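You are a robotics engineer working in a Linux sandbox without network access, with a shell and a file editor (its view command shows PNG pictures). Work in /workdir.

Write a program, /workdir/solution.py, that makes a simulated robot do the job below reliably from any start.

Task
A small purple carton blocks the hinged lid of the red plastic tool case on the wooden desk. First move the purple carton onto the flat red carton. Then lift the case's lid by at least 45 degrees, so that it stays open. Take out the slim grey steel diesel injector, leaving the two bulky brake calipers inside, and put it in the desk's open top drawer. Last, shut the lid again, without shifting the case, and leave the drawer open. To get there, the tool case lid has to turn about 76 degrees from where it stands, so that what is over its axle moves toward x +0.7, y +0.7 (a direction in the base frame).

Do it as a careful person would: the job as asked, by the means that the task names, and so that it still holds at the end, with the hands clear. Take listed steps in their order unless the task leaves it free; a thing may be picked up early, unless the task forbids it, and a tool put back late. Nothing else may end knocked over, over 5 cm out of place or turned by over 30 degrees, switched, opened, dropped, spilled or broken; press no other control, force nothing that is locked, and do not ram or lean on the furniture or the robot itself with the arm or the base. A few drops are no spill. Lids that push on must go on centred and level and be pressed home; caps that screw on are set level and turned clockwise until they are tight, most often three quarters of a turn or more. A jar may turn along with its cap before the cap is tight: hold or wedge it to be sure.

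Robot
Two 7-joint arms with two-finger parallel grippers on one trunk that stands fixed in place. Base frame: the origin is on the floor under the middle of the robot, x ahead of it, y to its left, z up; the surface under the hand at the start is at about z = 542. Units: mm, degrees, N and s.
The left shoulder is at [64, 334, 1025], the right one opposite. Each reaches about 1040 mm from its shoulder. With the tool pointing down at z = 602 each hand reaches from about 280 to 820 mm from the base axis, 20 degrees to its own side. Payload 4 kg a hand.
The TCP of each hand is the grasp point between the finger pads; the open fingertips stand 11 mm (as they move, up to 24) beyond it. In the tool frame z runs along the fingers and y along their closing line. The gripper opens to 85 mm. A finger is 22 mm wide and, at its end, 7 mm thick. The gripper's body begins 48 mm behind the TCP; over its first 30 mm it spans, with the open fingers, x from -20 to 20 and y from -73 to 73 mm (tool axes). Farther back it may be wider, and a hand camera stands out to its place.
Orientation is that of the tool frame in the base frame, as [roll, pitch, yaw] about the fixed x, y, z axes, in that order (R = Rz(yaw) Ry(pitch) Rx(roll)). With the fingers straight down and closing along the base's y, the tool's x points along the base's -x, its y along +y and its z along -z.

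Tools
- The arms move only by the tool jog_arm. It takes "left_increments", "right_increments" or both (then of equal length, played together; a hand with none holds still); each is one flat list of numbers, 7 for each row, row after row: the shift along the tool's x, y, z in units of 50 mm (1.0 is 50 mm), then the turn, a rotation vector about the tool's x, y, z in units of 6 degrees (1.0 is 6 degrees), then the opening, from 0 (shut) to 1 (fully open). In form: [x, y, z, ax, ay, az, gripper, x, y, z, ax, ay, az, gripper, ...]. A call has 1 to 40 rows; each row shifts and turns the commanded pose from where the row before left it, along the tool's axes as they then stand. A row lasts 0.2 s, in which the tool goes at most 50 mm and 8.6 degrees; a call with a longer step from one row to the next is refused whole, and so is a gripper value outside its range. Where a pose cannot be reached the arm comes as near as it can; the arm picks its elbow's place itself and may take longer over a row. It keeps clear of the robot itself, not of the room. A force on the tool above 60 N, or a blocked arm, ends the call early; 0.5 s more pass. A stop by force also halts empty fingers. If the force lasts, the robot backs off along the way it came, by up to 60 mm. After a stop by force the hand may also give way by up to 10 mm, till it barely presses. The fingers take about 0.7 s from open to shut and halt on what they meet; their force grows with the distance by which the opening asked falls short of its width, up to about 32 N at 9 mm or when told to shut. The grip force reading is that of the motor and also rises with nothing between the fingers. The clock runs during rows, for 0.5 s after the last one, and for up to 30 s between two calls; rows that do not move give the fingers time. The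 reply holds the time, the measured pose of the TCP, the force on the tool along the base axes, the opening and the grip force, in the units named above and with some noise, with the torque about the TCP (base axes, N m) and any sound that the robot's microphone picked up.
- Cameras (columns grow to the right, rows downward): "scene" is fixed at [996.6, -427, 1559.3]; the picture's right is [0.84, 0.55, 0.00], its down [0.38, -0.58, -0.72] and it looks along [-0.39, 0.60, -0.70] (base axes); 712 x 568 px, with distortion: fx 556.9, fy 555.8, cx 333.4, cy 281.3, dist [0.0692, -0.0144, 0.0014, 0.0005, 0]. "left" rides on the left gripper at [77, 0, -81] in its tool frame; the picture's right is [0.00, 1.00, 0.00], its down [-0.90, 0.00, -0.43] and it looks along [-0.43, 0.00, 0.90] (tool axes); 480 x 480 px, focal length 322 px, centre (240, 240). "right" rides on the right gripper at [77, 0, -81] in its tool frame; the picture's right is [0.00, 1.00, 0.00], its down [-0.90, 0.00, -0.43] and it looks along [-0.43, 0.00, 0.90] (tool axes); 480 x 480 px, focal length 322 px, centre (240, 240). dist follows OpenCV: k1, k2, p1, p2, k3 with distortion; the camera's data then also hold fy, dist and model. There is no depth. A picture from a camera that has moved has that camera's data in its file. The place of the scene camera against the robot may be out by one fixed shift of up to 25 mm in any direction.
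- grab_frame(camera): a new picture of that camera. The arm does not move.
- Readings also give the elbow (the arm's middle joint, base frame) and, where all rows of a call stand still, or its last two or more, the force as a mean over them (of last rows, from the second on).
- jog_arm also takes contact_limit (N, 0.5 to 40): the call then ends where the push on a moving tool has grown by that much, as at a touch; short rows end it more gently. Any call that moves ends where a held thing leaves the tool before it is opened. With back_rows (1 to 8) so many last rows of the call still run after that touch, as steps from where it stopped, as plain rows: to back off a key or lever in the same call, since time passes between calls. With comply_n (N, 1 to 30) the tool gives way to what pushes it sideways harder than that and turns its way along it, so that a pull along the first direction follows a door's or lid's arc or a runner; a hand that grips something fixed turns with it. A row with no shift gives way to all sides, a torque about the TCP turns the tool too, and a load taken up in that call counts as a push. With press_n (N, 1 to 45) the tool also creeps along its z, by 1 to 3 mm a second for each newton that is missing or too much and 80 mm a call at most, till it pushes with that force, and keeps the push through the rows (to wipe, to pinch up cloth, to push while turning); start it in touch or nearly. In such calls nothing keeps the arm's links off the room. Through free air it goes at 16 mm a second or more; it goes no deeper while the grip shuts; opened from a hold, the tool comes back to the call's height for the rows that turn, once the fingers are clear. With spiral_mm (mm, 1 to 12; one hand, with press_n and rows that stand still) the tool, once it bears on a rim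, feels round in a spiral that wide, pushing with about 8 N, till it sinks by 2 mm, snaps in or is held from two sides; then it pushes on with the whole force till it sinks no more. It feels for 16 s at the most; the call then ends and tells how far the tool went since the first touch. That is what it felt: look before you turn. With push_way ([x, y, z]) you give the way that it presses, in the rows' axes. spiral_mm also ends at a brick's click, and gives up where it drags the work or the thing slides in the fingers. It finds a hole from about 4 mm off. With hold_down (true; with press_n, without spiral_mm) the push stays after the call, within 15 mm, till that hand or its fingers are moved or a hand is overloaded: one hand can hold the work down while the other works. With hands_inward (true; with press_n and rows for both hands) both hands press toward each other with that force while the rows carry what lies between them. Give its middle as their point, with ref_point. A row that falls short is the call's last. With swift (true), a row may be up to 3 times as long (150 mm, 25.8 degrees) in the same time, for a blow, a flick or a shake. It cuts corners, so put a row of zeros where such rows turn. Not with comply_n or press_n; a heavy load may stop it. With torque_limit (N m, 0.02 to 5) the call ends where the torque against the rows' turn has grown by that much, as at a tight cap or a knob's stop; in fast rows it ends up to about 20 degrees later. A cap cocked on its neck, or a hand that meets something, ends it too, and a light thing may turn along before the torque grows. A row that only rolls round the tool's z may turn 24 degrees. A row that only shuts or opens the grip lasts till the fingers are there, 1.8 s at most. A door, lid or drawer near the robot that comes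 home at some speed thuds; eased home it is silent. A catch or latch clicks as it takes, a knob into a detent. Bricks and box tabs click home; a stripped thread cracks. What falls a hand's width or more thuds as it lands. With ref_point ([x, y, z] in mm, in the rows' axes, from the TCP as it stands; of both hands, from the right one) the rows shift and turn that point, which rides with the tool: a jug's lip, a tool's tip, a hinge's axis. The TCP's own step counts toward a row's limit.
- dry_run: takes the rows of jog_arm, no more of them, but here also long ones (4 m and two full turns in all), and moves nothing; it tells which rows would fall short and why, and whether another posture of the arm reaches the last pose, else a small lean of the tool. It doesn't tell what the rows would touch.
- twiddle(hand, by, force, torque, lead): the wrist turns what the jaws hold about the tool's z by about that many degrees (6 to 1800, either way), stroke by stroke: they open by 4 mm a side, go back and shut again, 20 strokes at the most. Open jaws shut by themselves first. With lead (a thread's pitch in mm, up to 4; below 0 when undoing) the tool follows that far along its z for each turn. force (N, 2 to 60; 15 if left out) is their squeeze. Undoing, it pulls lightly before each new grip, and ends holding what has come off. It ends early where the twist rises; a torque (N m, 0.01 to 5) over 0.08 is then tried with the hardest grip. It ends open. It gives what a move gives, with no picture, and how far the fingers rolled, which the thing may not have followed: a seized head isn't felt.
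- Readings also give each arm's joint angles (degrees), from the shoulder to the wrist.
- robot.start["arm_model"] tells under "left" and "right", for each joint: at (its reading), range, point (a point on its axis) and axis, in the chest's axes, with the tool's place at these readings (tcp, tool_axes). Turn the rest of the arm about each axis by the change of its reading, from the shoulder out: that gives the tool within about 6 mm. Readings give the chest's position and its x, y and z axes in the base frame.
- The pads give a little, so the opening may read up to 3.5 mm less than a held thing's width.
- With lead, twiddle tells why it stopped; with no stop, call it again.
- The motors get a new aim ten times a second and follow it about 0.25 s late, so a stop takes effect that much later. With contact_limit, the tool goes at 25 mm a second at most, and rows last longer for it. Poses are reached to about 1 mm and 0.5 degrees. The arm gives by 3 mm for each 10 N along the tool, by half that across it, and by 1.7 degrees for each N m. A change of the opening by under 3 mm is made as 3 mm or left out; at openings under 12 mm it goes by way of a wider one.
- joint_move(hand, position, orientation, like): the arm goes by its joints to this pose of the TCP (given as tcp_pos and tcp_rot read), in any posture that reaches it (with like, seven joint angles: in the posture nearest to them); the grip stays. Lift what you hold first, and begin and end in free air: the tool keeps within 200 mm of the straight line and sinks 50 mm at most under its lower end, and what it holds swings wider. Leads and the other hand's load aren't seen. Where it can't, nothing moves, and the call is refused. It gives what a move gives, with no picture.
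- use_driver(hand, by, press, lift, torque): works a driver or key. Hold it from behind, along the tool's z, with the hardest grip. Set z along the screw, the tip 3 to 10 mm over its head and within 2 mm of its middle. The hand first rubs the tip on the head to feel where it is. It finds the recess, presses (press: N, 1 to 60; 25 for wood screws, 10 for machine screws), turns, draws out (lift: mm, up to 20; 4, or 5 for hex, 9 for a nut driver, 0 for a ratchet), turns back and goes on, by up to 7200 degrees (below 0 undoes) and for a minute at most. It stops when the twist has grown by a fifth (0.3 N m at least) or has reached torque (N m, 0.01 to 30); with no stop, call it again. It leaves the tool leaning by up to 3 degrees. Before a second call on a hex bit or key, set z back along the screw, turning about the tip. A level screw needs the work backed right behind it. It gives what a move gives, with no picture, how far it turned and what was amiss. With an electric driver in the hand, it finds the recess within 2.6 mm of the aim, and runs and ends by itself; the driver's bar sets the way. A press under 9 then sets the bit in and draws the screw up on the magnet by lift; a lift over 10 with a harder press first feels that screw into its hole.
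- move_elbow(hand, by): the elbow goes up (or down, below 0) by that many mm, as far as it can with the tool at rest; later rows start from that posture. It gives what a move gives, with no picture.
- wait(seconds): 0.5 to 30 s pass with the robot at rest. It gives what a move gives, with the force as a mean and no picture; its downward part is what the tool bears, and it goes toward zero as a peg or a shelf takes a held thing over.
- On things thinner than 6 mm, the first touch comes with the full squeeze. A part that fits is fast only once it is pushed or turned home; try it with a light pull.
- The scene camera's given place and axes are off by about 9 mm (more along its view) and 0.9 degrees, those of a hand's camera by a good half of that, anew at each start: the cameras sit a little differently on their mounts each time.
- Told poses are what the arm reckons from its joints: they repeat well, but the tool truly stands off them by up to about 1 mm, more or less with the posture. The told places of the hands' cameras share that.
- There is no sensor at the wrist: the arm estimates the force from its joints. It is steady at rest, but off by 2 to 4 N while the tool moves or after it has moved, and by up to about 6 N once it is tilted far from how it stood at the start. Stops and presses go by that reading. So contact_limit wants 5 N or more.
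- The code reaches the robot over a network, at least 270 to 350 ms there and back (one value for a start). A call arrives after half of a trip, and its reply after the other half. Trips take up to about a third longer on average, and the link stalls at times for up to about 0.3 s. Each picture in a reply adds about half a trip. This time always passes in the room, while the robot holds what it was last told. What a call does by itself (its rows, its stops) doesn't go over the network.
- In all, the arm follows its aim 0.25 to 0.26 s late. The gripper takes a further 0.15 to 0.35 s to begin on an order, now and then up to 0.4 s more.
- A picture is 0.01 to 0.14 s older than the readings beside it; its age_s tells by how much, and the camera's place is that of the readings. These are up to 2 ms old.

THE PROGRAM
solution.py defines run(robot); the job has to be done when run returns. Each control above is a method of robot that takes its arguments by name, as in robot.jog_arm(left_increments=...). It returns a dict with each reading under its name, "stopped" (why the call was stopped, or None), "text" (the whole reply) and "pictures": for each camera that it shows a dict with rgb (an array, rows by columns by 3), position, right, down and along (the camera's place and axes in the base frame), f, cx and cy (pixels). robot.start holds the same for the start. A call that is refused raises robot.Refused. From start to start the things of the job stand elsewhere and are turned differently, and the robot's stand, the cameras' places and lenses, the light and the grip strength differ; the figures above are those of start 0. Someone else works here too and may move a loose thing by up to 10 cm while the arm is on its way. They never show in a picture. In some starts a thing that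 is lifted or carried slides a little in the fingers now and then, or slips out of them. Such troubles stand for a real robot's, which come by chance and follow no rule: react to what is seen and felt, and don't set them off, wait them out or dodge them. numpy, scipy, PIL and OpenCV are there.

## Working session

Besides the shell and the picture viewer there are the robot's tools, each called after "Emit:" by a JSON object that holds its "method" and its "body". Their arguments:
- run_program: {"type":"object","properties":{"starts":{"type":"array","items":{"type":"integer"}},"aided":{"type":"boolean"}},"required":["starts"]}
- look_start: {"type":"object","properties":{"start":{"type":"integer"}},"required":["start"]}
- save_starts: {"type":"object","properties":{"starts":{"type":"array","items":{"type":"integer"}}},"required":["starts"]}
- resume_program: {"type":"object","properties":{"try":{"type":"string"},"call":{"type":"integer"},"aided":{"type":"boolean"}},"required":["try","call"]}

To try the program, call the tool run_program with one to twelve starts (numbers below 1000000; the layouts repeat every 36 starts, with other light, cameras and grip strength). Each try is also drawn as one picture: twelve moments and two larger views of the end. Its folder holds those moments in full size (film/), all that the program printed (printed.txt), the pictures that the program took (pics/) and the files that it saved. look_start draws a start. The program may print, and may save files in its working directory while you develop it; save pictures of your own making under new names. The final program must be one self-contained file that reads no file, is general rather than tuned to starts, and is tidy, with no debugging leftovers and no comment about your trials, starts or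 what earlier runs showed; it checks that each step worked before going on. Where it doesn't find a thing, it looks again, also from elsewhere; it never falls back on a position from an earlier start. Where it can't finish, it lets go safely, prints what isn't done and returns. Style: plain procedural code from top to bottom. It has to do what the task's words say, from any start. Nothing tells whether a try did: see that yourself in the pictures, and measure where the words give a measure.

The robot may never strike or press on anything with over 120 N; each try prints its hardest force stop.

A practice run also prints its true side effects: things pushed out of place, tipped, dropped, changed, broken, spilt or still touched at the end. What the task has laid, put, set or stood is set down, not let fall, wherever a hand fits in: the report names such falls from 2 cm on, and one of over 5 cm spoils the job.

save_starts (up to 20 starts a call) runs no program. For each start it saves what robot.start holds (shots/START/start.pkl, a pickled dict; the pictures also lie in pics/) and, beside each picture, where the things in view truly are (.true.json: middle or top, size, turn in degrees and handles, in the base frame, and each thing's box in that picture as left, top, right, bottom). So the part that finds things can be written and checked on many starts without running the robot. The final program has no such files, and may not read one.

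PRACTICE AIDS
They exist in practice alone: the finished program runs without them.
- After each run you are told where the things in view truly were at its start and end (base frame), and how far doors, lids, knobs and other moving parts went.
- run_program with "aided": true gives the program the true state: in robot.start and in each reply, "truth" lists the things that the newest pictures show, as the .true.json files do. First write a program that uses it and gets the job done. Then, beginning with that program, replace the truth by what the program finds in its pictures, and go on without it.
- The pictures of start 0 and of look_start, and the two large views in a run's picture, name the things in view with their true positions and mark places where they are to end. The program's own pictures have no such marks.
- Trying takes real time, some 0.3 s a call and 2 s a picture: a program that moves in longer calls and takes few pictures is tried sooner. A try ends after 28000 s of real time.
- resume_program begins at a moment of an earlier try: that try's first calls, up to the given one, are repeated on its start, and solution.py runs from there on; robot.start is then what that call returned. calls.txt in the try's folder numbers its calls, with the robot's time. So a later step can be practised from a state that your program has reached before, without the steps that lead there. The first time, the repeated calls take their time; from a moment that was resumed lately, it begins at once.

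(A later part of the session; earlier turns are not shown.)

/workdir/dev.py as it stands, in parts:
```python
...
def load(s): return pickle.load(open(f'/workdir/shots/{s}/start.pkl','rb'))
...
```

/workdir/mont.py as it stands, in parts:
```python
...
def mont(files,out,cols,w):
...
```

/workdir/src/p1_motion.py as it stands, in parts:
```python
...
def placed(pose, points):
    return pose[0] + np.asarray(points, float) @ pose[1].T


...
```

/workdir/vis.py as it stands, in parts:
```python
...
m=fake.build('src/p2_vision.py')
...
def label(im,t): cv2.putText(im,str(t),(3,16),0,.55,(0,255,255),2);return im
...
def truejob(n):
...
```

View /tmp/m.png

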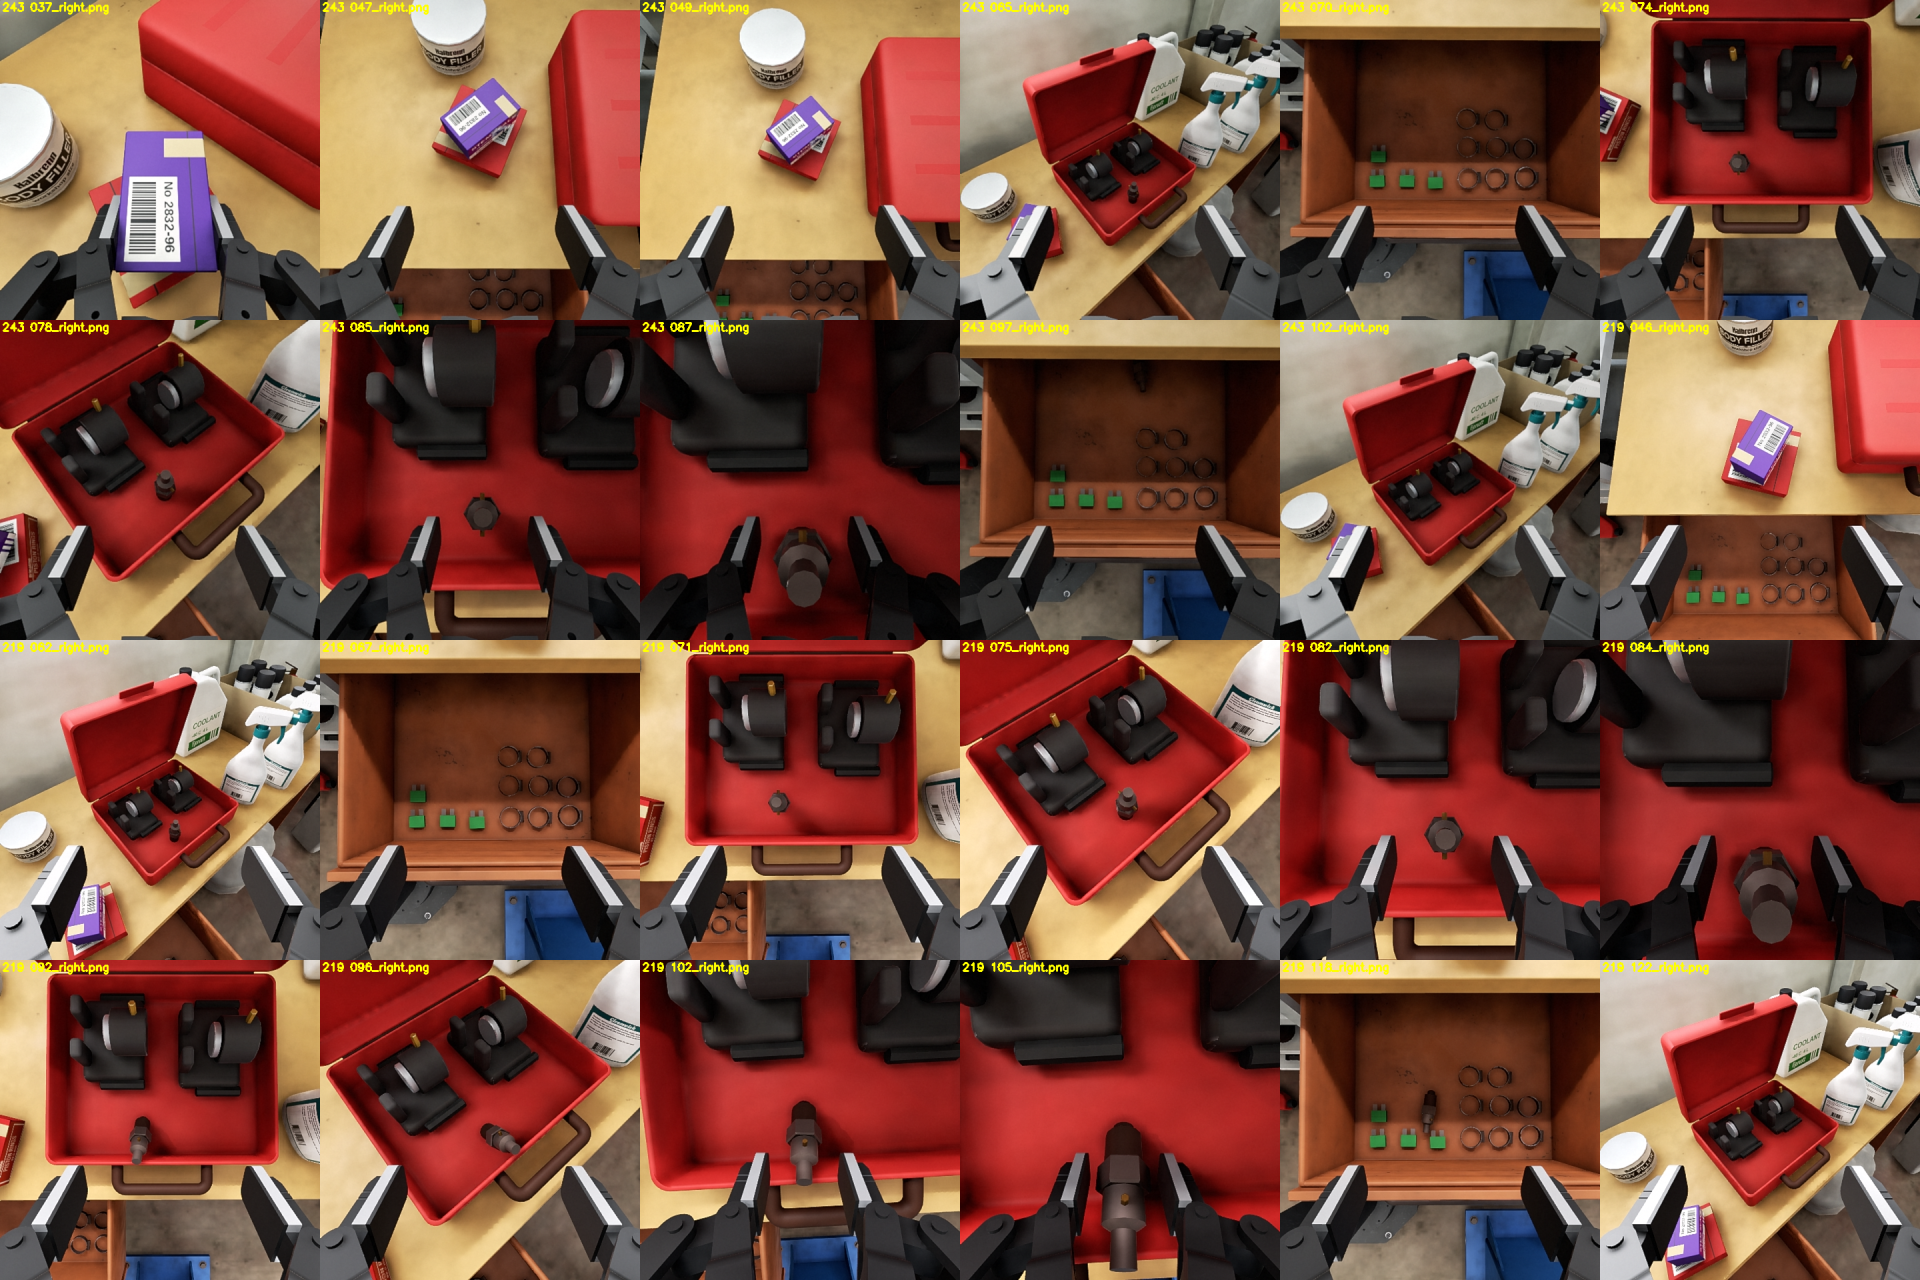

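Emit:
{"method": "run_program", "body": {"starts": [253,256,259,262,265,268,271,274,277,280,283,286]}}

```text
start 253: the program ran to its end; ended at 294 s after 112 calls; force stops 0; side effects: none; picture: runs/030_start253/film.png
truly, at the start (base frame, mm): box of stem seals middle [869.0, -50.0, 864.0], turned -101.0 degrees; box of piston rings middle [564.0, 254.0, 757.0], turned -62.0 degrees; tool case lid middle [855.0, 77.0, 830.0], turned to -0.0 degrees (shut 0.0, open 105.0); wooden desk top drawer top [602.0, 45.0, 542.0], turned -45.0 degrees; brake caliper middle [427.0, 454.0, 957.0], turned -45.0 degrees; can of copper grease middle [311.0, 549.0, 1249.0], turned -44.0 degrees; brake caliper middle [320.0, 560.0, 957.0], turned -44.0 degrees
truly, at the end (base frame, mm): box of stem seals middle [574.0, 260.0, 800.0], turned -121.0 degrees; box of piston rings middle [564.0, 254.0, 757.0], turned -62.0 degrees; tool case lid middle [855.0, 77.0, 830.0], turned to -0.0 degrees (shut 0.0, open 105.0); diesel injector middle [526.0, 42.0, 582.0], turned 45.0 degrees; wooden desk top drawer top [602.0, 45.0, 542.0], turned -45.0 degrees; can of copper grease middle [311.0, 549.0, 1249.0], turned -44.0 degrees
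truly, parts that move: tool case lid turns from 0 (shut) to 105 (open) degrees: -0 at the start, -0 to 77.6 on the way, -0 at the end; wooden desk top drawer slides from 0 (shut) to 332 (open) mm: 260 at the start, 260 to 260 on the way, 260 at the end; second spray bottle trigger turns from 0 (shut) to 20 (open) degrees: -0 at the start, -0 to -0 on the way, -0 at the end
The job is done.

start 256: the program ran to its end; ended at 339 s after 121 calls; force stops 0; side effects: none; picture: runs/030_start256/film.png
truly, at the start (base frame, mm): box of stem seals middle [751.0, -465.0, 864.0], turned 91.0 degrees; box of piston rings middle [626.0, -273.0, 757.0], turned 64.0 degrees; tool case lid middle [777.0, -550.0, 830.0], turned to -0.0 degrees (shut 0.0, open 105.0); wooden desk top drawer top [458.0, -344.0, 542.0], turned -90.0 degrees; brake caliper middle [622.0, 69.0, 957.0], turned -90.0 degrees; can of copper grease middle [608.0, 218.0, 1249.0], turned -89.0 degrees; brake caliper middle [622.0, 220.0, 957.0], turned -89.0 degrees; can of copper grease middle [607.0, 308.0, 1249.0], turned -88.0 degrees
truly, at the end (base frame, mm): box of stem seals middle [627.0, -272.0, 800.0], turned 130.0 degrees; box of piston rings middle [626.0, -273.0, 757.0], turned 64.0 degrees; tool case lid middle [777.0, -550.0, 830.0], turned to -0.0 degrees (shut 0.0, open 105.0); diesel injector middle [393.0, -271.0, 582.0], turned -60.0 degrees; wooden desk top drawer top [458.0, -344.0, 542.0], turned -90.0 degrees; can of copper grease middle [608.0, 218.0, 1249.0], turned -89.0 degrees; can of copper grease middle [607.0, 308.0, 1249.0], turned -88.0 degrees
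truly, parts that move: tool case lid turns from 0 (shut) to 105 (open) degrees: -0 at the start, -0 to 78.1 on the way, -0 at the end; second spray bottle trigger turns from 0 (shut) to 20 (open) degrees: -0 at the start, -0 to -0 on the way, -0 at the end; wooden desk top drawer slides from 0 (shut) to 332 (open) mm: 260 at the start, 260 to 260 on the way, 260 at the end; wooden desk bottom drawer slides from 0 (shut) to 332 (open) mm: 0 at the start, 0 to 0 on the way, 0 at the end
The job is done.

start 259: the program ran to its end; ended at 326 s after 126 calls; force stops 0; side effects: none; picture: runs/030_start259/film.png
truly, at the start (base frame, mm): box of stem seals middle [854.0, 58.0, 864.0], turned -51.0 degrees; box of piston rings middle [754.0, 226.0, 757.0], turned -69.0 degrees; tool case lid middle [934.0, 67.0, 830.0], turned to -0.0 degrees (shut 0.0, open 105.0); wooden desk top drawer top [673.0, 45.0, 542.0], turned -45.0 degrees; can of copper grease middle [382.0, 549.0, 1249.0], turned -44.0 degrees; brake caliper middle [497.0, 454.0, 957.0], turned -45.0 degrees; can of copper grease middle [318.0, 612.0, 1249.0], turned -43.0 degrees
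truly, at the end (base frame, mm): box of stem seals middle [753.0, 224.0, 800.0], turned 8.0 degrees; box of piston rings middle [754.0, 226.0, 757.0], turned -69.0 degrees; tool case lid middle [935.0, 67.0, 830.0], turned to -0.0 degrees (shut 0.0, open 105.0); diesel injector middle [608.0, 52.0, 582.0], turned 15.0 degrees; wooden desk top drawer top [673.0, 45.0, 542.0], turned -45.0 degrees; can of copper grease middle [382.0, 549.0, 1249.0], turned -44.0 degrees; can of copper grease middle [318.0, 612.0, 1249.0], turned -43.0 degrees; can of copper grease middle [252.0, 674.0, 1249.0], turned -45.0 degrees
truly, parts that move: tool case lid turns from 0 (shut) to 105 (open) degrees: -0 at the start, -0 to 78.2 on the way, -0 at the end; wooden desk top drawer slides from 0 (shut) to 332 (open) mm: 260 at the start, 260 to 260 on the way, 260 at the end; wooden desk bottom drawer slides from 0 (shut) to 332 (open) mm: 0 at the start, 0 to 0 on the way, 0 at the end; second spray bottle trigger turns from 0 (shut) to 20 (open) degrees: -0 at the start, -0 to -0 on the way, -0 at the end
The job is done.

start 262: the program ran to its end; ended at 335 s after 121 calls; force stops 0; side effects: none; picture: runs/030_start262/film.png
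truly, at the start (base frame, mm): box of stem seals middle [577.0, -532.0, 864.0], turned -86.0 degrees; box of piston rings middle [502.0, -282.0, 757.0], turned -105.0 degrees; tool case lid middle [648.0, -550.0, 830.0], turned to -0.0 degrees (shut 0.0, open 105.0); wooden desk top drawer top [408.0, -344.0, 542.0], turned -90.0 degrees; brake caliper middle [572.0, 69.0, 957.0], turned -90.0 degrees; brake caliper middle [572.0, 220.0, 957.0], turned -89.0 degrees
truly, at the end (base frame, mm): box of stem seals middle [501.0, -281.0, 800.0], turned -86.0 degrees; box of piston rings middle [502.0, -282.0, 757.0], turned -105.0 degrees; tool case lid middle [648.0, -550.0, 830.0], turned to -0.0 degrees (shut 0.0, open 105.0); diesel injector middle [344.0, -272.0, 582.0], turned -60.0 degrees; wooden desk top drawer top [408.0, -344.0, 542.0], turned -90.0 degrees
truly, parts that move: tool case lid turns from 0 (shut) to 105 (open) degrees: -0 at the start, -0 to 76.9 on the way, -0 at the end; wooden desk top drawer slides from 0 (shut) to 332 (open) mm: 260 at the start, 260 to 260 on the way, 260 at the end; second spray bottle trigger turns from 0 (shut) to 20 (open) degrees: -0 at the start, -0 to -0 on the way, -0 at the end
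The job is done.

start 265: the program ran to its end; ended at 340 s after 124 calls; force stops 0; side effects: none; picture: runs/030_start265/film.png
truly, at the start (base frame, mm): box of stem seals middle [769.0, -65.0, 864.0], turned -75.0 degrees; box of piston rings middle [537.0, 142.0, 757.0], turned 31.0 degrees; tool case lid middle [826.0, -22.0, 830.0], turned to -0.0 degrees (shut 0.0, open 105.0); wooden desk top drawer top [567.0, 9.0, 542.0], turned -45.0 degrees; brake caliper middle [391.0, 418.0, 957.0], turned -45.0 degrees
truly, at the end (base frame, mm): box of stem seals middle [536.0, 138.0, 800.0], turned -1.0 degrees; box of piston rings middle [537.0, 142.0, 757.0], turned 31.0 degrees; tool case lid middle [826.0, -22.0, 830.0], turned to -0.0 degrees (shut 0.0, open 105.0); diesel injector middle [478.0, -6.0, 582.0], turned 15.0 degrees; wooden desk top drawer top [567.0, 9.0, 542.0], turned -45.0 degrees
truly, parts that move: tool case lid turns from 0 (shut) to 105 (open) degrees: -0 at the start, -0 to 77.7 on the way, -0 at the end; second spray bottle trigger turns from 0 (shut) to 20 (open) degrees: -0 at the start, -0 to -0 on the way, -0 at the end; wooden desk top drawer slides from 0 (shut) to 332 (open) mm: 260 at the start, 260 to 260 on the way, 260 at the end; spray bottle trigger turns from 0 (shut) to 20 (open) degrees: -0 at the start, -0 to -0 on the way, -0 at the end
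The job is done.

start 268: the program ran to its end; ended at 285 s after 112 calls; force stops 0; side effects: none; picture: runs/030_start268/film.png
truly, at the start (base frame, mm): box of stem seals middle [756.0, 57.0, 864.0], turned 31.0 degrees; box of piston rings middle [528.0, 283.0, 757.0], turned -16.0 degrees; tool case lid middle [869.0, -8.0, 830.0], turned to -0.0 degrees (shut 0.0, open 105.0); wooden desk top drawer top [531.0, 45.0, 542.0], turned -45.0 degrees; brake caliper middle [356.0, 454.0, 957.0], turned -45.0 degrees; brake caliper middle [249.0, 560.0, 957.0], turned -44.0 degrees
truly, at the end (base frame, mm): box of stem seals middle [529.0, 283.0, 800.0], turned 31.0 degrees; box of piston rings middle [528.0, 283.0, 757.0], turned -16.0 degrees; tool case lid middle [869.0, -8.0, 830.0], turned to -0.0 degrees (shut 0.0, open 105.0); diesel injector middle [455.0, 39.0, 582.0], turned 45.0 degrees; wooden desk top drawer top [531.0, 45.0, 542.0], turned -45.0 degrees
truly, parts that move: tool case lid turns from 0 (shut) to 105 (open) degrees: -0 at the start, -0 to 78 on the way, -0 at the end; second spray bottle trigger turns from 0 (shut) to 20 (open) degrees: -0 at the start, -0 to -0 on the way, -0 at the end; wooden desk top drawer slides from 0 (shut) to 332 (open) mm: 260 at the start, 260 to 260 on the way, 260 at the end
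The job is done.

start 271: the program ran to its end; ended at 303 s after 111 calls; force stops 0; side effects: none; picture: runs/030_start271/film.png
truly, at the start (base frame, mm): box of stem seals middle [880.0, 75.0, 864.0], turned -11.0 degrees; box of piston rings middle [618.0, 179.0, 757.0], turned -108.0 degrees; tool case lid middle [890.0, 41.0, 830.0], turned to -0.0 degrees (shut 0.0, open 105.0); wooden desk top drawer top [567.0, 9.0, 542.0], turned -45.0 degrees; can of copper grease middle [276.0, 513.0, 1249.0], turned -44.0 degrees; brake caliper middle [391.0, 418.0, 957.0], turned -45.0 degrees; can of copper grease middle [212.0, 576.0, 1249.0], turned -43.0 degrees
truly, at the end (base frame, mm): box of stem seals middle [617.0, 179.0, 800.0], turned 5.0 degrees; box of piston rings middle [618.0, 179.0, 757.0], turned -108.0 degrees; tool case lid middle [890.0, 41.0, 830.0], turned to -0.0 degrees (shut 0.0, open 105.0); diesel injector middle [489.0, 4.0, 582.0], turned 45.0 degrees; wooden desk top drawer top [567.0, 9.0, 542.0], turned -45.0 degrees; can of copper grease middle [276.0, 513.0, 1249.0], turned -44.0 degrees; can of copper grease middle [212.0, 576.0, 1249.0], turned -43.0 degrees
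truly, parts that move: tool case lid turns from 0 (shut) to 105 (open) degrees: -0 at the start, -0 to 77.3 on the way, -0 at the end; second spray bottle trigger turns from 0 (shut) to 20 (open) degrees: -0 at the start, -0 to -0 on the way, -0 at the end; wooden desk top drawer slides from 0 (shut) to 332 (open) mm: 260 at the start, 260 to 260 on the way, 260 at the end
The job is done.

start 274: the program ran to its end; ended at 308 s after 121 calls; force stops 0; side effects: none; picture: runs/030_start274/film.png
truly, at the start (base frame, mm): box of stem seals middle [953.0, 121.0, 864.0], turned 47.0 degrees; box of piston rings middle [699.0, 150.0, 757.0], turned -148.0 degrees; tool case lid middle [939.0, 63.0, 830.0], turned to -0.0 degrees (shut 0.0, open 105.0); wooden desk top drawer top [673.0, 45.0, 542.0], turned -45.0 degrees; can of copper grease middle [382.0, 549.0, 1249.0], turned -44.0 degrees; brake caliper middle [497.0, 454.0, 957.0], turned -45.0 degrees; can of copper grease middle [318.0, 612.0, 1249.0], turned -43.0 degrees
truly, at the end (base frame, mm): box of stem seals middle [698.0, 149.0, 800.0], turned 48.0 degrees; box of piston rings middle [699.0, 150.0, 757.0], turned -148.0 degrees; tool case lid middle [939.0, 63.0, 830.0], turned to -0.0 degrees (shut 0.0, open 105.0); diesel injector middle [685.0, 57.0, 555.0], turned -128.0 degrees; wooden desk top drawer top [673.0, 45.0, 542.0], turned -45.0 degrees; can of copper grease middle [382.0, 549.0, 1249.0], turned -44.0 degrees; can of copper grease middle [318.0, 612.0, 1249.0], turned -43.0 degrees; can of copper grease middle [252.0, 674.0, 1249.0], turned -45.0 degrees
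truly, parts that move: tool case lid turns from 0 (shut) to 105 (open) degrees: -0 at the start, -0 to 78.3 on the way, -0 at the end; wooden desk top drawer slides from 0 (shut) to 332 (open) mm: 260 at the start, 260 to 260 on the way, 260 at the end; second spray bottle trigger turns from 0 (shut) to 20 (open) degrees: -0 at the start, -0 to -0 on the way, -0 at the end
The job is done.

start 277: the program ran to its end; ended at 323 s after 119 calls; force stops 0; side effects: none; picture: runs/030_start277/film.png
truly, at the start (base frame, mm): box of stem seals middle [829.0, 104.0, 864.0], turned -19.0 degrees; box of piston rings middle [513.0, 221.0, 757.0], turned -135.0 degrees; tool case lid middle [812.0, 34.0, 830.0], turned to -0.0 degrees (shut 0.0, open 105.0); wooden desk top drawer top [567.0, 80.0, 542.0], turned -45.0 degrees; brake caliper middle [391.0, 489.0, 957.0], turned -45.0 degrees; can of copper grease middle [276.0, 584.0, 1249.0], turned -44.0 degrees
truly, at the end (base frame, mm): box of stem seals middle [515.0, 222.0, 800.0], turned -18.0 degrees; box of piston rings middle [513.0, 221.0, 757.0], turned -135.0 degrees; tool case lid middle [812.0, 34.0, 830.0], turned to -0.0 degrees (shut 0.0, open 105.0); diesel injector middle [474.0, 63.0, 582.0], turned 45.0 degrees; wooden desk top drawer top [567.0, 80.0, 542.0], turned -45.0 degrees; can of copper grease middle [276.0, 584.0, 1249.0], turned -44.0 degrees; can of copper grease middle [212.0, 647.0, 1249.0], turned -43.0 degrees
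truly, parts that move: tool case lid turns from 0 (shut) to 105 (open) degrees: -0 at the start, -0 to 79.4 on the way, -0 at the end; second spray bottle trigger turns from 0 (shut) to 20 (open) degrees: -0 at the start, -0 to -0 on the way, -0 at the end; wooden desk top drawer slides from 0 (shut) to 332 (open) mm: 260 at the start, 260 to 260 on the way, 260 at the end; spray bottle trigger turns from 0 (shut) to 20 (open) degrees: -0 at the start, -0 to -0 on the way, -0 at the end
The job is done.

start 280: the program ran to its end; ended at 352 s after 136 calls; force stops 0; side effects: none; picture: runs/030_start280/film.png
truly, at the start (base frame, mm): box of stem seals middle [948.0, 337.0, 864.0], turned -169.0 degrees; box of piston rings middle [642.0, 329.0, 757.0], turned 151.0 degrees; tool case lid middle [985.0, 207.0, 830.0], turned to -0.0 degrees (shut 0.0, open 105.0); wooden desk top drawer top [602.0, 115.0, 542.0], turned -45.0 degrees; can of copper grease middle [311.0, 620.0, 1249.0], turned -44.0 degrees; brake caliper middle [427.0, 524.0, 957.0], turned -45.0 degrees; can of copper grease middle [247.0, 682.0, 1249.0], turned -43.0 degrees; brake caliper middle [320.0, 631.0, 957.0], turned -44.0 degrees
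truly, at the end (base frame, mm): box of stem seals middle [641.0, 331.0, 800.0], turned -168.0 degrees; box of piston rings middle [642.0, 329.0, 757.0], turned 151.0 degrees; tool case lid middle [985.0, 207.0, 830.0], turned to -0.0 degrees (shut 0.0, open 105.0); diesel injector middle [530.0, 125.0, 582.0], turned 101.0 degrees; wooden desk top drawer top [602.0, 115.0, 542.0], turned -45.0 degrees; can of copper grease middle [311.0, 620.0, 1249.0], turned -44.0 degrees; can of copper grease middle [247.0, 682.0, 1249.0], turned -43.0 degrees; can of copper grease middle [182.0, 745.0, 1249.0], turned -45.0 degrees
truly, parts that move: tool case lid turns from 0 (shut) to 105 (open) degrees: -0 at the start, -0 to 78.8 on the way, -0 at the end; second spray bottle trigger turns from 0 (shut) to 20 (open) degrees: -0 at the start, -0 to -0 on the way, -0 at the end; spray bottle trigger turns from 0 (shut) to 20 (open) degrees: -0 at the start, -0 to -0 on the way, -0 at the end; wooden desk top drawer slides from 0 (shut) to 332 (open) mm: 260 at the start, 260 to 260 on the way, 260 at the end; wooden desk bottom drawer slides from 0 (shut) to 332 (open) mm: 0 at the start, 0 to 0 on the way, 0 at the end
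The job is done.

start 283: the program ran to its end; ended at 362 s after 131 calls; force stops 0; side effects: none; picture: runs/030_start283/film.png
truly, at the start (base frame, mm): box of stem seals middle [773.0, -487.0, 864.0], turned 127.0 degrees; box of piston rings middle [602.0, -229.0, 757.0], turned -20.0 degrees; tool case lid middle [706.0, -550.0, 830.0], turned to -0.0 degrees (shut 0.0, open 105.0); wooden desk top drawer top [408.0, -344.0, 542.0], turned -90.0 degrees; brake caliper middle [572.0, 69.0, 957.0], turned -90.0 degrees; brake caliper middle [572.0, 220.0, 957.0], turned -89.0 degrees
truly, at the end (base frame, mm): box of stem seals middle [603.0, -229.0, 800.0], turned 128.0 degrees; box of piston rings middle [602.0, -229.0, 757.0], turned -20.0 degrees; tool case lid middle [706.0, -550.0, 830.0], turned to -0.0 degrees (shut 0.0, open 105.0); diesel injector middle [339.0, -271.0, 582.0], turned -60.0 degrees; wooden desk top drawer top [408.0, -344.0, 542.0], turned -90.0 degrees
truly, parts that move: tool case lid turns from 0 (shut) to 105 (open) degrees: -0 at the start, -0 to 78.5 on the way, -0 at the end; wooden desk top drawer slides from 0 (shut) to 332 (open) mm: 260 at the start, 260 to 260 on the way, 260 at the end; wooden desk bottom drawer slides from 0 (shut) to 332 (open) mm: 0 at the start, 0 to 0 on the way, 0 at the end
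The job is done.

start 286: the program ran to its end; ended at 340 s after 125 calls; force stops 0; side effects: none; picture: runs/030_start286/film.png
truly, at the start (base frame, mm): box of stem seals middle [795.0, 35.0, 864.0], turned 102.0 degrees; box of piston rings middle [509.0, 211.0, 757.0], turned 62.0 degrees; tool case lid middle [783.0, 77.0, 830.0], turned to -0.0 degrees (shut 0.0, open 105.0); wooden desk top drawer top [531.0, 45.0, 542.0], turned -45.0 degrees; brake caliper middle [356.0, 454.0, 957.0], turned -45.0 degrees
truly, at the end (base frame, mm): box of stem seals middle [509.0, 216.0, 800.0], turned -148.0 degrees; box of piston rings middle [509.0, 211.0, 757.0], turned 62.0 degrees; tool case lid middle [783.0, 77.0, 830.0], turned to -0.0 degrees (shut 0.0, open 105.0); diesel injector middle [447.0, 38.0, 582.0], turned -15.0 degrees; wooden desk top drawer top [531.0, 45.0, 542.0], turned -45.0 degrees
truly, parts that move: tool case lid turns from 0 (shut) to 105 (open) degrees: -0 at the start, -0 to 77.9 on the way, -0 at the end; wooden desk top drawer slides from 0 (shut) to 332 (open) mm: 260 at the start, 260 to 260 on the way, 260 at the end; second spray bottle trigger turns from 0 (shut) to 20 (open) degrees: -0 at the start, -0 to -0 on the way, -0 at the end
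The job is done.
```

Emit:
{"method": "run_program", "body": {"starts": [290,293,296,299,302,305,308,311,314,317,320,323]}}

```text
start 290: the program ran to its end; ended at 354 s after 133 calls; force stops 0; side effects: none; picture: runs/031_start290/film.png
truly, at the start (base frame, mm): box of stem seals middle [794.0, -617.0, 864.0], turned -30.0 degrees; box of piston rings middle [654.0, -229.0, 757.0], turned 61.0 degrees; tool case lid middle [760.0, -550.0, 830.0], turned to -0.0 degrees (shut 0.0, open 105.0); wooden desk top drawer top [458.0, -344.0, 542.0], turned -90.0 degrees; brake caliper middle [622.0, 69.0, 957.0], turned -90.0 degrees; brake caliper middle [622.0, 220.0, 957.0], turned -89.0 degrees
truly, at the end (base frame, mm): box of stem seals middle [655.0, -228.0, 800.0], turned -31.0 degrees; box of piston rings middle [654.0, -229.0, 757.0], turned 61.0 degrees; tool case lid middle [760.0, -550.0, 830.0], turned to -0.0 degrees (shut 0.0, open 105.0); diesel injector middle [394.0, -272.0, 582.0], turned -44.0 degrees; wooden desk top drawer top [458.0, -344.0, 542.0], turned -90.0 degrees; can of copper grease middle [608.0, 218.0, 1249.0], turned -89.0 degrees; can of copper grease middle [607.0, 308.0, 1249.0], turned -88.0 degrees
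truly, parts that move: tool case lid turns from 0 (shut) to 105 (open) degrees: -0 at the start, -0 to 79.4 on the way, -0 at the end; second spray bottle trigger turns from 0 (shut) to 20 (open) degrees: -0 at the start, -0 to -0 on the way, -0 at the end; spray bottle trigger turns from 0 (shut) to 20 (open) degrees: -0 at the start, -0 to -0 on the way, -0 at the end; wooden desk top drawer slides from 0 (shut) to 332 (open) mm: 260 at the start, 260 to 260 on the way, 260 at the end; wooden desk bottom drawer slides from 0 (shut) to 332 (open) mm: 0 at the start, 0 to 0 on the way, 0 at the end
The job is done.

start 293: the program ran to its end; ended at 361 s after 134 calls; force stops 0; side effects: none; picture: runs/031_start293/film.png
truly, at the start (base frame, mm): box of stem seals middle [843.0, 117.0, 864.0], turned 123.0 degrees; box of piston rings middle [625.0, 215.0, 757.0], turned 130.0 degrees; tool case lid middle [886.0, 108.0, 830.0], turned to -0.0 degrees (shut 0.0, open 105.0); wooden desk top drawer top [531.0, 45.0, 542.0], turned -45.0 degrees; can of copper grease middle [240.0, 549.0, 1249.0], turned -44.0 degrees; brake caliper middle [356.0, 454.0, 957.0], turned -45.0 degrees; can of copper grease middle [176.0, 612.0, 1249.0], turned -43.0 degrees
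truly, at the end (base frame, mm): box of stem seals middle [625.0, 218.0, 800.0], turned 162.0 degrees; box of piston rings middle [625.0, 215.0, 757.0], turned 130.0 degrees; tool case lid middle [886.0, 108.0, 830.0], turned to -0.0 degrees (shut 0.0, open 105.0); diesel injector middle [455.0, 44.0, 582.0], turned 0.0 degrees; wooden desk top drawer top [531.0, 45.0, 542.0], turned -45.0 degrees; can of copper grease middle [240.0, 549.0, 1249.0], turned -44.0 degrees; can of copper grease middle [176.0, 612.0, 1249.0], turned -43.0 degrees
truly, parts that move: tool case lid turns from 0 (shut) to 105 (open) degrees: -0 at the start, -0 to 78.4 on the way, -0 at the end; second spray bottle trigger turns from 0 (shut) to 20 (open) degrees: -0 at the start, -0 to -0 on the way, -0 at the end; spray bottle trigger turns from 0 (shut) to 20 (open) degrees: -0 at the start, -0 to -0 on the way, -0 at the end; wooden desk top drawer slides from 0 (shut) to 332 (open) mm: 260 at the start, 260 to 260 on the way, 260 at the end; wooden desk bottom drawer slides from 0 (shut) to 332 (open) mm: 0 at the start, 0 to 0 on the way, 0 at the end
The job is done.

start 296: the program ran to its end; ended at 281 s after 107 calls; force stops 0; side effects: none; picture: runs/031_start296/film.png
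truly, at the start (base frame, mm): box of stem seals middle [852.0, -668.0, 864.0], turned 147.0 degrees; box of piston rings middle [774.0, -330.0, 757.0], turned -120.0 degrees; tool case lid middle [842.0, -600.0, 830.0], turned to -0.0 degrees (shut 0.0, open 105.0); wooden desk top drawer top [557.0, -394.0, 542.0], turned -90.0 degrees; can of copper grease middle [708.0, 168.0, 1249.0], turned -89.0 degrees; brake caliper middle [722.0, 19.0, 957.0], turned -90.0 degrees; can of copper grease middle [707.0, 258.0, 1249.0], turned -88.0 degrees; brake caliper middle [722.0, 170.0, 957.0], turned -89.0 degrees; can of copper grease middle [705.0, 348.0, 1249.0], turned -90.0 degrees
truly, at the end (base frame, mm): box of stem seals middle [774.0, -331.0, 800.0], turned 148.0 degrees; box of piston rings middle [774.0, -330.0, 757.0], turned -120.0 degrees; tool case lid middle [842.0, -600.0, 830.0], turned to -0.0 degrees (shut 0.0, open 105.0); diesel injector middle [492.0, -339.0, 582.0], turned -45.0 degrees; wooden desk top drawer top [558.0, -394.0, 542.0], turned -90.0 degrees
truly, parts that move: tool case lid turns from 0 (shut) to 105 (open) degrees: -0 at the start, -0 to 76.9 on the way, -0 at the end; second spray bottle trigger turns from 0 (shut) to 20 (open) degrees: -0 at the start, -0 to -0 on the way, -0 at the end; wooden desk top drawer slides from 0 (shut) to 332 (open) mm: 260 at the start, 260 to 260 on the way, 260 at the end; wooden desk bottom drawer slides from 0 (shut) to 332 (open) mm: 0 at the start, 0 to 0 on the way, 0 at the end
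The job is done.

start 299: the program ran to its end; ended at 373 s after 145 calls; force stops 0; side effects: none; picture: runs/031_start299/film.png
truly, at the start (base frame, mm): box of stem seals middle [774.0, 113.0, 864.0], turned 91.0 degrees; box of piston rings middle [603.0, 275.0, 757.0], turned -144.0 degrees; tool case lid middle [894.0, 116.0, 830.0], turned to -0.0 degrees (shut 0.0, open 105.0); wooden desk top drawer top [531.0, 45.0, 542.0], turned -45.0 degrees; brake caliper middle [356.0, 454.0, 957.0], turned -45.0 degrees; can of copper grease middle [240.0, 549.0, 1249.0], turned -44.0 degrees
truly, at the end (base frame, mm): box of stem seals middle [606.0, 276.0, 800.0], turned 81.0 degrees; box of piston rings middle [603.0, 275.0, 757.0], turned -144.0 degrees; tool case lid middle [894.0, 116.0, 830.0], turned to -0.0 degrees (shut 0.0, open 105.0); diesel injector middle [466.0, 80.0, 582.0], turned 45.0 degrees; wooden desk top drawer top [531.0, 45.0, 542.0], turned -45.0 degrees; can of copper grease middle [240.0, 549.0, 1249.0], turned -44.0 degrees; can of copper grease middle [176.0, 612.0, 1249.0], turned -43.0 degrees
truly, parts that move: tool case lid turns from 0 (shut) to 105 (open) degrees: -0 at the start, -0 to 77.7 on the way, -0 at the end; second spray bottle trigger turns from 0 (shut) to 20 (open) degrees: -0 at the start, -0 to -0 on the way, -0 at the end; wooden desk top drawer slides from 0 (shut) to 332 (open) mm: 260 at the start, 260 to 260 on the way, 260 at the end; wooden desk bottom drawer slides from 0 (shut) to 332 (open) mm: 0 at the start, 0 to 0 on the way, 0 at the end
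The job is done.

start 302: the program ran to its end; ended at 318 s after 118 calls; force stops 0; side effects: none; picture: runs/031_start302/film.png
truly, at the start (base frame, mm): box of stem seals middle [832.0, -17.0, 864.0], turned -22.0 degrees; box of piston rings middle [535.0, 131.0, 757.0], turned -178.0 degrees; tool case lid middle [843.0, 65.0, 830.0], turned to -0.0 degrees (shut 0.0, open 105.0); wooden desk top drawer top [531.0, 45.0, 542.0], turned -45.0 degrees; brake caliper middle [356.0, 454.0, 957.0], turned -45.0 degrees; can of copper grease middle [240.0, 549.0, 1249.0], turned -44.0 degrees
truly, at the end (base frame, mm): box of stem seals middle [534.0, 132.0, 800.0], turned -22.0 degrees; box of piston rings middle [535.0, 131.0, 757.0], turned -178.0 degrees; tool case lid middle [843.0, 65.0, 830.0], turned to -0.0 degrees (shut 0.0, open 105.0); diesel injector middle [467.0, 22.0, 582.0], turned 30.0 degrees; wooden desk top drawer top [531.0, 45.0, 542.0], turned -45.0 degrees; can of copper grease middle [240.0, 549.0, 1249.0], turned -44.0 degrees; can of copper grease middle [176.0, 612.0, 1249.0], turned -43.0 degrees
truly, parts that move: tool case lid turns from 0 (shut) to 105 (open) degrees: -0 at the start, -0 to 79 on the way, -0 at the end; second spray bottle trigger turns from 0 (shut) to 20 (open) degrees: -0 at the start, -0 to -0 on the way, -0 at the end; spray bottle trigger turns from 0 (shut) to 20 (open) degrees: -0 at the start, -0 to -0 on the way, -0 at the end; wooden desk top drawer slides from 0 (shut) to 332 (open) mm: 260 at the start, 260 to 260 on the way, 260 at the end
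The job is done.

start 305: the program ran to its end; ended at 329 s after 133 calls; force stops 0; side effects: diesel injector was let fall 2 cm into its place; picture: runs/031_start305/film.png
truly, at the start (base frame, mm): box of stem seals middle [892.0, -41.0, 864.0], turned 47.0 degrees; box of piston rings middle [503.0, 218.0, 757.0], turned -41.0 degrees; tool case lid middle [791.0, 13.0, 830.0], turned to -0.0 degrees (shut 0.0, open 105.0); wooden desk top drawer top [531.0, 45.0, 542.0], turned -45.0 degrees; brake caliper middle [356.0, 454.0, 957.0], turned -45.0 degrees; can of copper grease middle [240.0, 549.0, 1249.0], turned -44.0 degrees
truly, at the end (base frame, mm): box of stem seals middle [505.0, 221.0, 800.0], turned 48.0 degrees; box of piston rings middle [503.0, 218.0, 757.0], turned -41.0 degrees; tool case lid middle [791.0, 13.0, 830.0], turned to -0.0 degrees (shut 0.0, open 105.0); diesel injector middle [403.0, 19.0, 555.0], turned -94.0 degrees; wooden desk top drawer top [531.0, 45.0, 542.0], turned -45.0 degrees; can of copper grease middle [240.0, 549.0, 1249.0], turned -44.0 degrees
truly, parts that move: tool case lid turns from 0 (shut) to 105 (open) degrees: -0 at the start, -0 to 77.8 on the way, -0 at the end; second spray bottle trigger turns from 0 (shut) to 20 (open) degrees: -0 at the start, -0 to -0 on the way, -0 at the end; wooden desk top drawer slides from 0 (shut) to 332 (open) mm: 260 at the start, 260 to 260 on the way, 260 at the end; spray bottle trigger turns from 0 (shut) to 20 (open) degrees: -0 at the start, -0 to -0 on the way, -0 at the end
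The job is done.

start 308: the program ran to its end; ended at 312 s after 114 calls; force stops 0; side effects: none; picture: runs/031_start308/film.png
truly, at the start (base frame, mm): box of stem seals middle [775.0, -765.0, 864.0], turned -129.0 degrees; box of piston rings middle [597.0, -429.0, 757.0], turned -108.0 degrees; tool case lid middle [709.0, -708.0, 830.0], turned to -0.0 degrees (shut 0.0, open 105.0); wooden desk top drawer top [508.0, -444.0, 542.0], turned -90.0 degrees; can of copper grease middle [658.0, 118.0, 1249.0], turned -89.0 degrees; brake caliper middle [672.0, -31.0, 957.0], turned -90.0 degrees; can of copper grease middle [657.0, 208.0, 1249.0], turned -88.0 degrees; brake caliper middle [672.0, 120.0, 957.0], turned -89.0 degrees; brake caliper middle [672.0, 271.0, 957.0], turned -93.0 degrees; can of penetrating oil middle [658.0, 121.0, 1529.0], turned -91.0 degrees
truly, at the end (base frame, mm): box of stem seals middle [597.0, -430.0, 800.0], turned -128.0 degrees; box of piston rings middle [597.0, -429.0, 757.0], turned -108.0 degrees; tool case lid middle [709.0, -708.0, 830.0], turned to -0.0 degrees (shut 0.0, open 105.0); diesel injector middle [443.0, -412.0, 582.0], turned 45.0 degrees; wooden desk top drawer top [508.0, -444.0, 542.0], turned -90.0 degrees
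truly, parts that move: tool case lid turns from 0 (shut) to 105 (open) degrees: -0 at the start, -0 to 78.2 on the way, -0 at the end; second spray bottle trigger turns from 0 (shut) to 20 (open) degrees: -0 at the start, -0 to -0 on the way, -0 at the end; wooden desk top drawer slides from 0 (shut) to 332 (open) mm: 260 at the start, 260 to 260 on the way, 260 at the end; wooden desk bottom drawer slides from 0 (shut) to 332 (open) mm: 0 at the start, 0 to 0 on the way, 0 at the end
The job is done.

start 311: the program ran to its end; ended at 334 s after 126 calls; force stops 0; side effects: none; picture: runs/031_start311/film.png
truly, at the start (base frame, mm): box of stem seals middle [972.0, 162.0, 864.0], turned -28.0 degrees; box of piston rings middle [608.0, 287.0, 757.0], turned -138.0 degrees; tool case lid middle [913.0, 135.0, 830.0], turned to -0.0 degrees (shut 0.0, open 105.0); wooden desk top drawer top [531.0, 45.0, 542.0], turned -45.0 degrees; can of copper grease middle [240.0, 549.0, 1249.0], turned -44.0 degrees; brake caliper middle [356.0, 454.0, 957.0], turned -45.0 degrees; can of copper grease middle [176.0, 612.0, 1249.0], turned -43.0 degrees
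truly, at the end (base frame, mm): box of stem seals middle [607.0, 290.0, 800.0], turned 27.0 degrees; box of piston rings middle [608.0, 287.0, 757.0], turned -138.0 degrees; tool case lid middle [913.0, 135.0, 830.0], turned to -0.0 degrees (shut 0.0, open 105.0); diesel injector middle [453.0, 68.0, 582.0], turned 15.0 degrees; wooden desk top drawer top [531.0, 45.0, 542.0], turned -45.0 degrees; can of copper grease middle [240.0, 549.0, 1249.0], turned -44.0 degrees; can of copper grease middle [176.0, 612.0, 1249.0], turned -43.0 degrees
truly, parts that move: tool case lid turns from 0 (shut) to 105 (open) degrees: -0 at the start, -0 to 78.3 on the way, -0 at the end; second spray bottle trigger turns from 0 (shut) to 20 (open) degrees: -0 at the start, -0 to -0 on the way, -0 at the end; wooden desk top drawer slides from 0 (shut) to 332 (open) mm: 260 at the start, 260 to 260 on the way, 260 at the end; wooden desk bottom drawer slides from 0 (shut) to 332 (open) mm: 0 at the start, 0 to 0 on the way, 0 at the end
The job is done.

start 314: the program ran to its end; ended at 289 s after 113 calls; force stops 0; side effects: none; picture: runs/031_start314/film.png
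truly, at the start (base frame, mm): box of stem seals middle [843.0, 31.0, 864.0], turned 54.0 degrees; box of piston rings middle [557.0, 180.0, 757.0], turned -104.0 degrees; tool case lid middle [877.0, 28.0, 830.0], turned to -0.0 degrees (shut 0.0, open 105.0); wooden desk top drawer top [567.0, 9.0, 542.0], turned -45.0 degrees; brake caliper middle [391.0, 418.0, 957.0], turned -45.0 degrees; brake caliper middle [284.0, 525.0, 957.0], turned -44.0 degrees
truly, at the end (base frame, mm): box of stem seals middle [556.0, 181.0, 800.0], turned 54.0 degrees; box of piston rings middle [557.0, 180.0, 757.0], turned -104.0 degrees; tool case lid middle [877.0, 29.0, 830.0], turned to -0.0 degrees (shut 0.0, open 105.0); diesel injector middle [487.0, 8.0, 582.0], turned 44.0 degrees; wooden desk top drawer top [567.0, 9.0, 542.0], turned -45.0 degrees; can of copper grease middle [276.0, 513.0, 1249.0], turned -44.0 degrees; can of copper grease middle [212.0, 576.0, 1249.0], turned -43.0 degrees
truly, parts that move: tool case lid turns from 0 (shut) to 105 (open) degrees: -0 at the start, -0 to 78.5 on the way, -0 at the end; second spray bottle trigger turns from 0 (shut) to 20 (open) degrees: -0 at the start, -0 to -0 on the way, -0 at the end; wooden desk top drawer slides from 0 (shut) to 332 (open) mm: 260 at the start, 260 to 260 on the way, 260 at the end
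The job is done.

start 317: the program ran to its end; ended at 312 s after 122 calls; force stops 0; side effects: none; picture: runs/031_start317/film.png
truly, at the start (base frame, mm): box of stem seals middle [853.0, 141.0, 864.0], turned 35.0 degrees; box of piston rings middle [641.0, 174.0, 757.0], turned -52.0 degrees; tool case lid middle [915.0, 137.0, 830.0], turned to -0.0 degrees (shut 0.0, open 105.0); wooden desk top drawer top [567.0, 80.0, 542.0], turned -45.0 degrees; can of copper grease middle [276.0, 584.0, 1249.0], turned -44.0 degrees; brake caliper middle [391.0, 489.0, 957.0], turned -45.0 degrees
truly, at the end (base frame, mm): box of stem seals middle [641.0, 174.0, 800.0], turned 36.0 degrees; box of piston rings middle [641.0, 174.0, 757.0], turned -52.0 degrees; tool case lid middle [915.0, 137.0, 830.0], turned to -0.0 degrees (shut 0.0, open 105.0); diesel injector middle [503.0, 87.0, 582.0], turned 16.0 degrees; wooden desk top drawer top [567.0, 80.0, 542.0], turned -45.0 degrees; can of copper grease middle [276.0, 584.0, 1249.0], turned -44.0 degrees; can of copper grease middle [212.0, 647.0, 1249.0], turned -43.0 degrees
truly, parts that move: tool case lid turns from 0 (shut) to 105 (open) degrees: -0 at the start, -0 to 78.3 on the way, -0 at the end; second spray bottle trigger turns from 0 (shut) to 20 (open) degrees: -0 at the start, -0 to -0 on the way, -0 at the end; wooden desk top drawer slides from 0 (shut) to 332 (open) mm: 260 at the start, 260 to 260 on the way, 260 at the end
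The job is done.

start 320: the program ran to its end; ended at 294 s after 112 calls; force stops 0; side effects: none; picture: runs/031_start320/film.png
truly, at the start (base frame, mm): box of stem seals middle [894.0, 31.0, 864.0], turned 171.0 degrees; box of piston rings middle [469.0, 228.0, 757.0], turned 117.0 degrees; tool case lid middle [883.0, -22.0, 830.0], turned to -0.0 degrees (shut 0.0, open 105.0); wooden desk top drawer top [531.0, 45.0, 542.0], turned -45.0 degrees; brake caliper middle [356.0, 454.0, 957.0], turned -45.0 degrees
truly, at the end (base frame, mm): box of stem seals middle [466.0, 228.0, 800.0], turned -159.0 degrees; box of piston rings middle [469.0, 228.0, 757.0], turned 117.0 degrees; tool case lid middle [883.0, -22.0, 830.0], turned to -0.0 degrees (shut 0.0, open 105.0); diesel injector middle [453.0, 39.0, 582.0], turned 45.0 degrees; wooden desk top drawer top [531.0, 45.0, 542.0], turned -45.0 degrees
truly, parts that move: tool case lid turns from 0 (shut) to 105 (open) degrees: -0 at the start, -0 to 78 on the way, -0 at the end; second spray bottle trigger turns from 0 (shut) to 20 (open) degrees: -0 at the start, -0 to -0 on the way, -0 at the end; wooden desk top drawer slides from 0 (shut) to 332 (open) mm: 260 at the start, 260 to 260 on the way, 260 at the end; spray bottle trigger turns from 0 (shut) to 20 (open) degrees: -0 at the start, -0 to -0 on the way, -0 at the end
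The job is done.

start 323: the program ran to its end; ended at 360 s after 134 calls; force stops 0; side effects: none; picture: runs/031_start323/film.png
truly, at the start (base frame, mm): box of stem seals middle [895.0, 106.0, 864.0], turned -59.0 degrees; box of piston rings middle [689.0, 179.0, 757.0], turned 12.0 degrees; tool case lid middle [911.0, 20.0, 830.0], turned to -0.0 degrees (shut 0.0, open 105.0); wooden desk top drawer top [567.0, 80.0, 542.0], turned -45.0 degrees; brake caliper middle [391.0, 489.0, 957.0], turned -45.0 degrees; can of copper grease middle [276.0, 584.0, 1249.0], turned -44.0 degrees
truly, at the end (base frame, mm): box of stem seals middle [691.0, 183.0, 800.0], turned -4.0 degrees; box of piston rings middle [689.0, 179.0, 757.0], turned 12.0 degrees; tool case lid middle [911.0, 20.0, 830.0], turned to -0.0 degrees (shut 0.0, open 105.0); diesel injector middle [503.0, 89.0, 582.0], turned 15.0 degrees; wooden desk top drawer top [567.0, 80.0, 542.0], turned -45.0 degrees; can of copper grease middle [276.0, 584.0, 1249.0], turned -44.0 degrees
truly, parts that move: tool case lid turns from 0 (shut) to 105 (open) degrees: -0 at the start, -0 to 78.1 on the way, -0 at the end; second spray bottle trigger turns from 0 (shut) to 20 (open) degrees: -0 at the start, -0 to -0 on the way, -0 at the end; wooden desk top drawer slides from 0 (shut) to 332 (open) mm: 260 at the start, 260 to 260 on the way, 260 at the end; spray bottle trigger turns from 0 (shut) to 20 (open) degrees: -0 at the start, -0 to -0 on the way, -0 at the end
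The job is done.
```

```bash
cd /workdir && cat > t_count.py <<'E'
from vis import *
import json,re
ims=[]
for d in [d for q in sys.argv[1:] for d in sorted(glob.glob('runs/'+q))]:
    n=int(d.split('start')[1]);job=truejob(n%36)
    calls=[l.split()[3] for l in open(d+'/calls.txt') if len(l.split())>3]
    F=[f for f in sorted(glob.glob(d+'/pics/*.json')) if '/000_' not in f]
    G=[i for i,c in enumerate(calls) if c=='grab_frame'];assert len(G)==len(F),(d,len(G),len(F))
    tgt=m.placed(job.desk,(-80,-215,542));dr=[]
    for k,f in enumerate(F):
        j=json.load(open(f));p=np.array(j['position']);A=np.column_stack([j['right'],j['down'],j['along']]);q=(tgt-p)@A
        if k>2 and abs(q[0]/q[2])<.05 and abs(q[1]/q[2]+.15)<.06: dr.append(k)
    seq=lambda a,b:''.join({'grab_frame':'P','jog_arm':'j','joint_move':'M'}[c] for c in calls[a:b])
    s=seq(G[dr[0]],G[dr[-1]]+1);runs=[len(x) for x in re.findall(r'PjP(j+)M',s)]
    c=re.findall(r'PjP(j+)(?=PjP(j+)|M)',seq(10,G[dr[0]]))
    odd=runs!=[8] or dr[-1]-dr[0] not in(5,8)
    print(n,'carton',[(len(a),len(b)) for a,b in c],'injector',runs,dr[-1]-dr[0],'<--' if odd else '')
    if odd and n not in(219,243):
        row=[label(cv2.imread(f[:-4]+'png'),'%d %s'%(n,f.split('/')[-1][:3])) for f in F[dr[0]+4:dr[-1]+1]][-8:]
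        ims+=row+[np.zeros((480,480,3),np.uint8)]*(8-len(row))
if ims: mont(ims,'/tmp/m.png',8,250)
E
OMP_NUM_THREADS=1 python3 t_count.py '029_*' '030_*' '031_*'
```

```text
216 carton [(3, 4), (4, 0)] injector [8] 5 
219 carton [(3, 4), (4, 0)] injector [4, 8] 9 <--
222 carton [(3, 4), (4, 0)] injector [8] 5 
225 carton [(3, 4), (4, 0)] injector [8] 5 
228 carton [(3, 4), (4, 0)] injector [8] 5 
231 carton [(3, 4), (4, 0)] injector [8] 5 
234 carton [(3, 4), (4, 0)] injector [8] 5 
237 carton [(3, 4), (4, 0)] injector [8] 5 
240 carton [(3, 4), (4, 0)] injector [8] 5 
243 carton [(3, 4), (4, 0)] injector [4] 5 <--
246 carton [(3, 4), (4, 0)] injector [8] 5 
249 carton [(3, 4), (4, 0)] injector [8] 5 
253 carton [(3, 4), (4, 0)] injector [8] 5 
256 carton [(3, 4), (4, 0)] injector [8] 5 
259 carton [(3, 4), (4, 0)] injector [8] 5 
262 carton [(3, 4), (4, 0)] injector [8] 5 
265 carton [(3, 4), (4, 0)] injector [8] 5 
268 carton [(3, 4), (4, 0)] injector [8] 5 
271 carton [(3, 4), (4, 0)] injector [8] 5 
274 carton [(3, 4), (4, 0)] injector [4] 5 <--
277 carton [(3, 4), (4, 0)] injector [8] 5 
280 carton [(3, 4), (4, 0)] injector [8] 5 
283 carton [(3, 4), (4, 0)] injector [8] 5 
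286 carton [(3, 4), (4, 0)] injector [8] 5 
290 carton [(3, 4), (4, 0)] injector [8] 5 
293 carton [(3, 4), (4, 0)] injector [8] 5 
296 carton [(3, 4), (4, 0)] injector [8] 5 
299 carton [(3, 4), (4, 0)] injector [6, 8] 9 <--
302 carton [(3, 4), (4, 0)] injector [8] 5 
305 carton [(3, 4), (4, 0)] injector [4, 8] 9 <--
308 carton [(3, 4), (4, 0)] injector [8] 5 
311 carton [(3, 4), (4, 0)] injector [8] 5 
314 carton [(3, 4), (4, 0)] injector [8] 5 
317 carton [(3, 4), (4, 0)] injector [8] 5 
320 carton [(3, 4), (4, 0)] injector [8] 5 
323 carton [(3, 4), (4, 0)] injector [8] 5 
```

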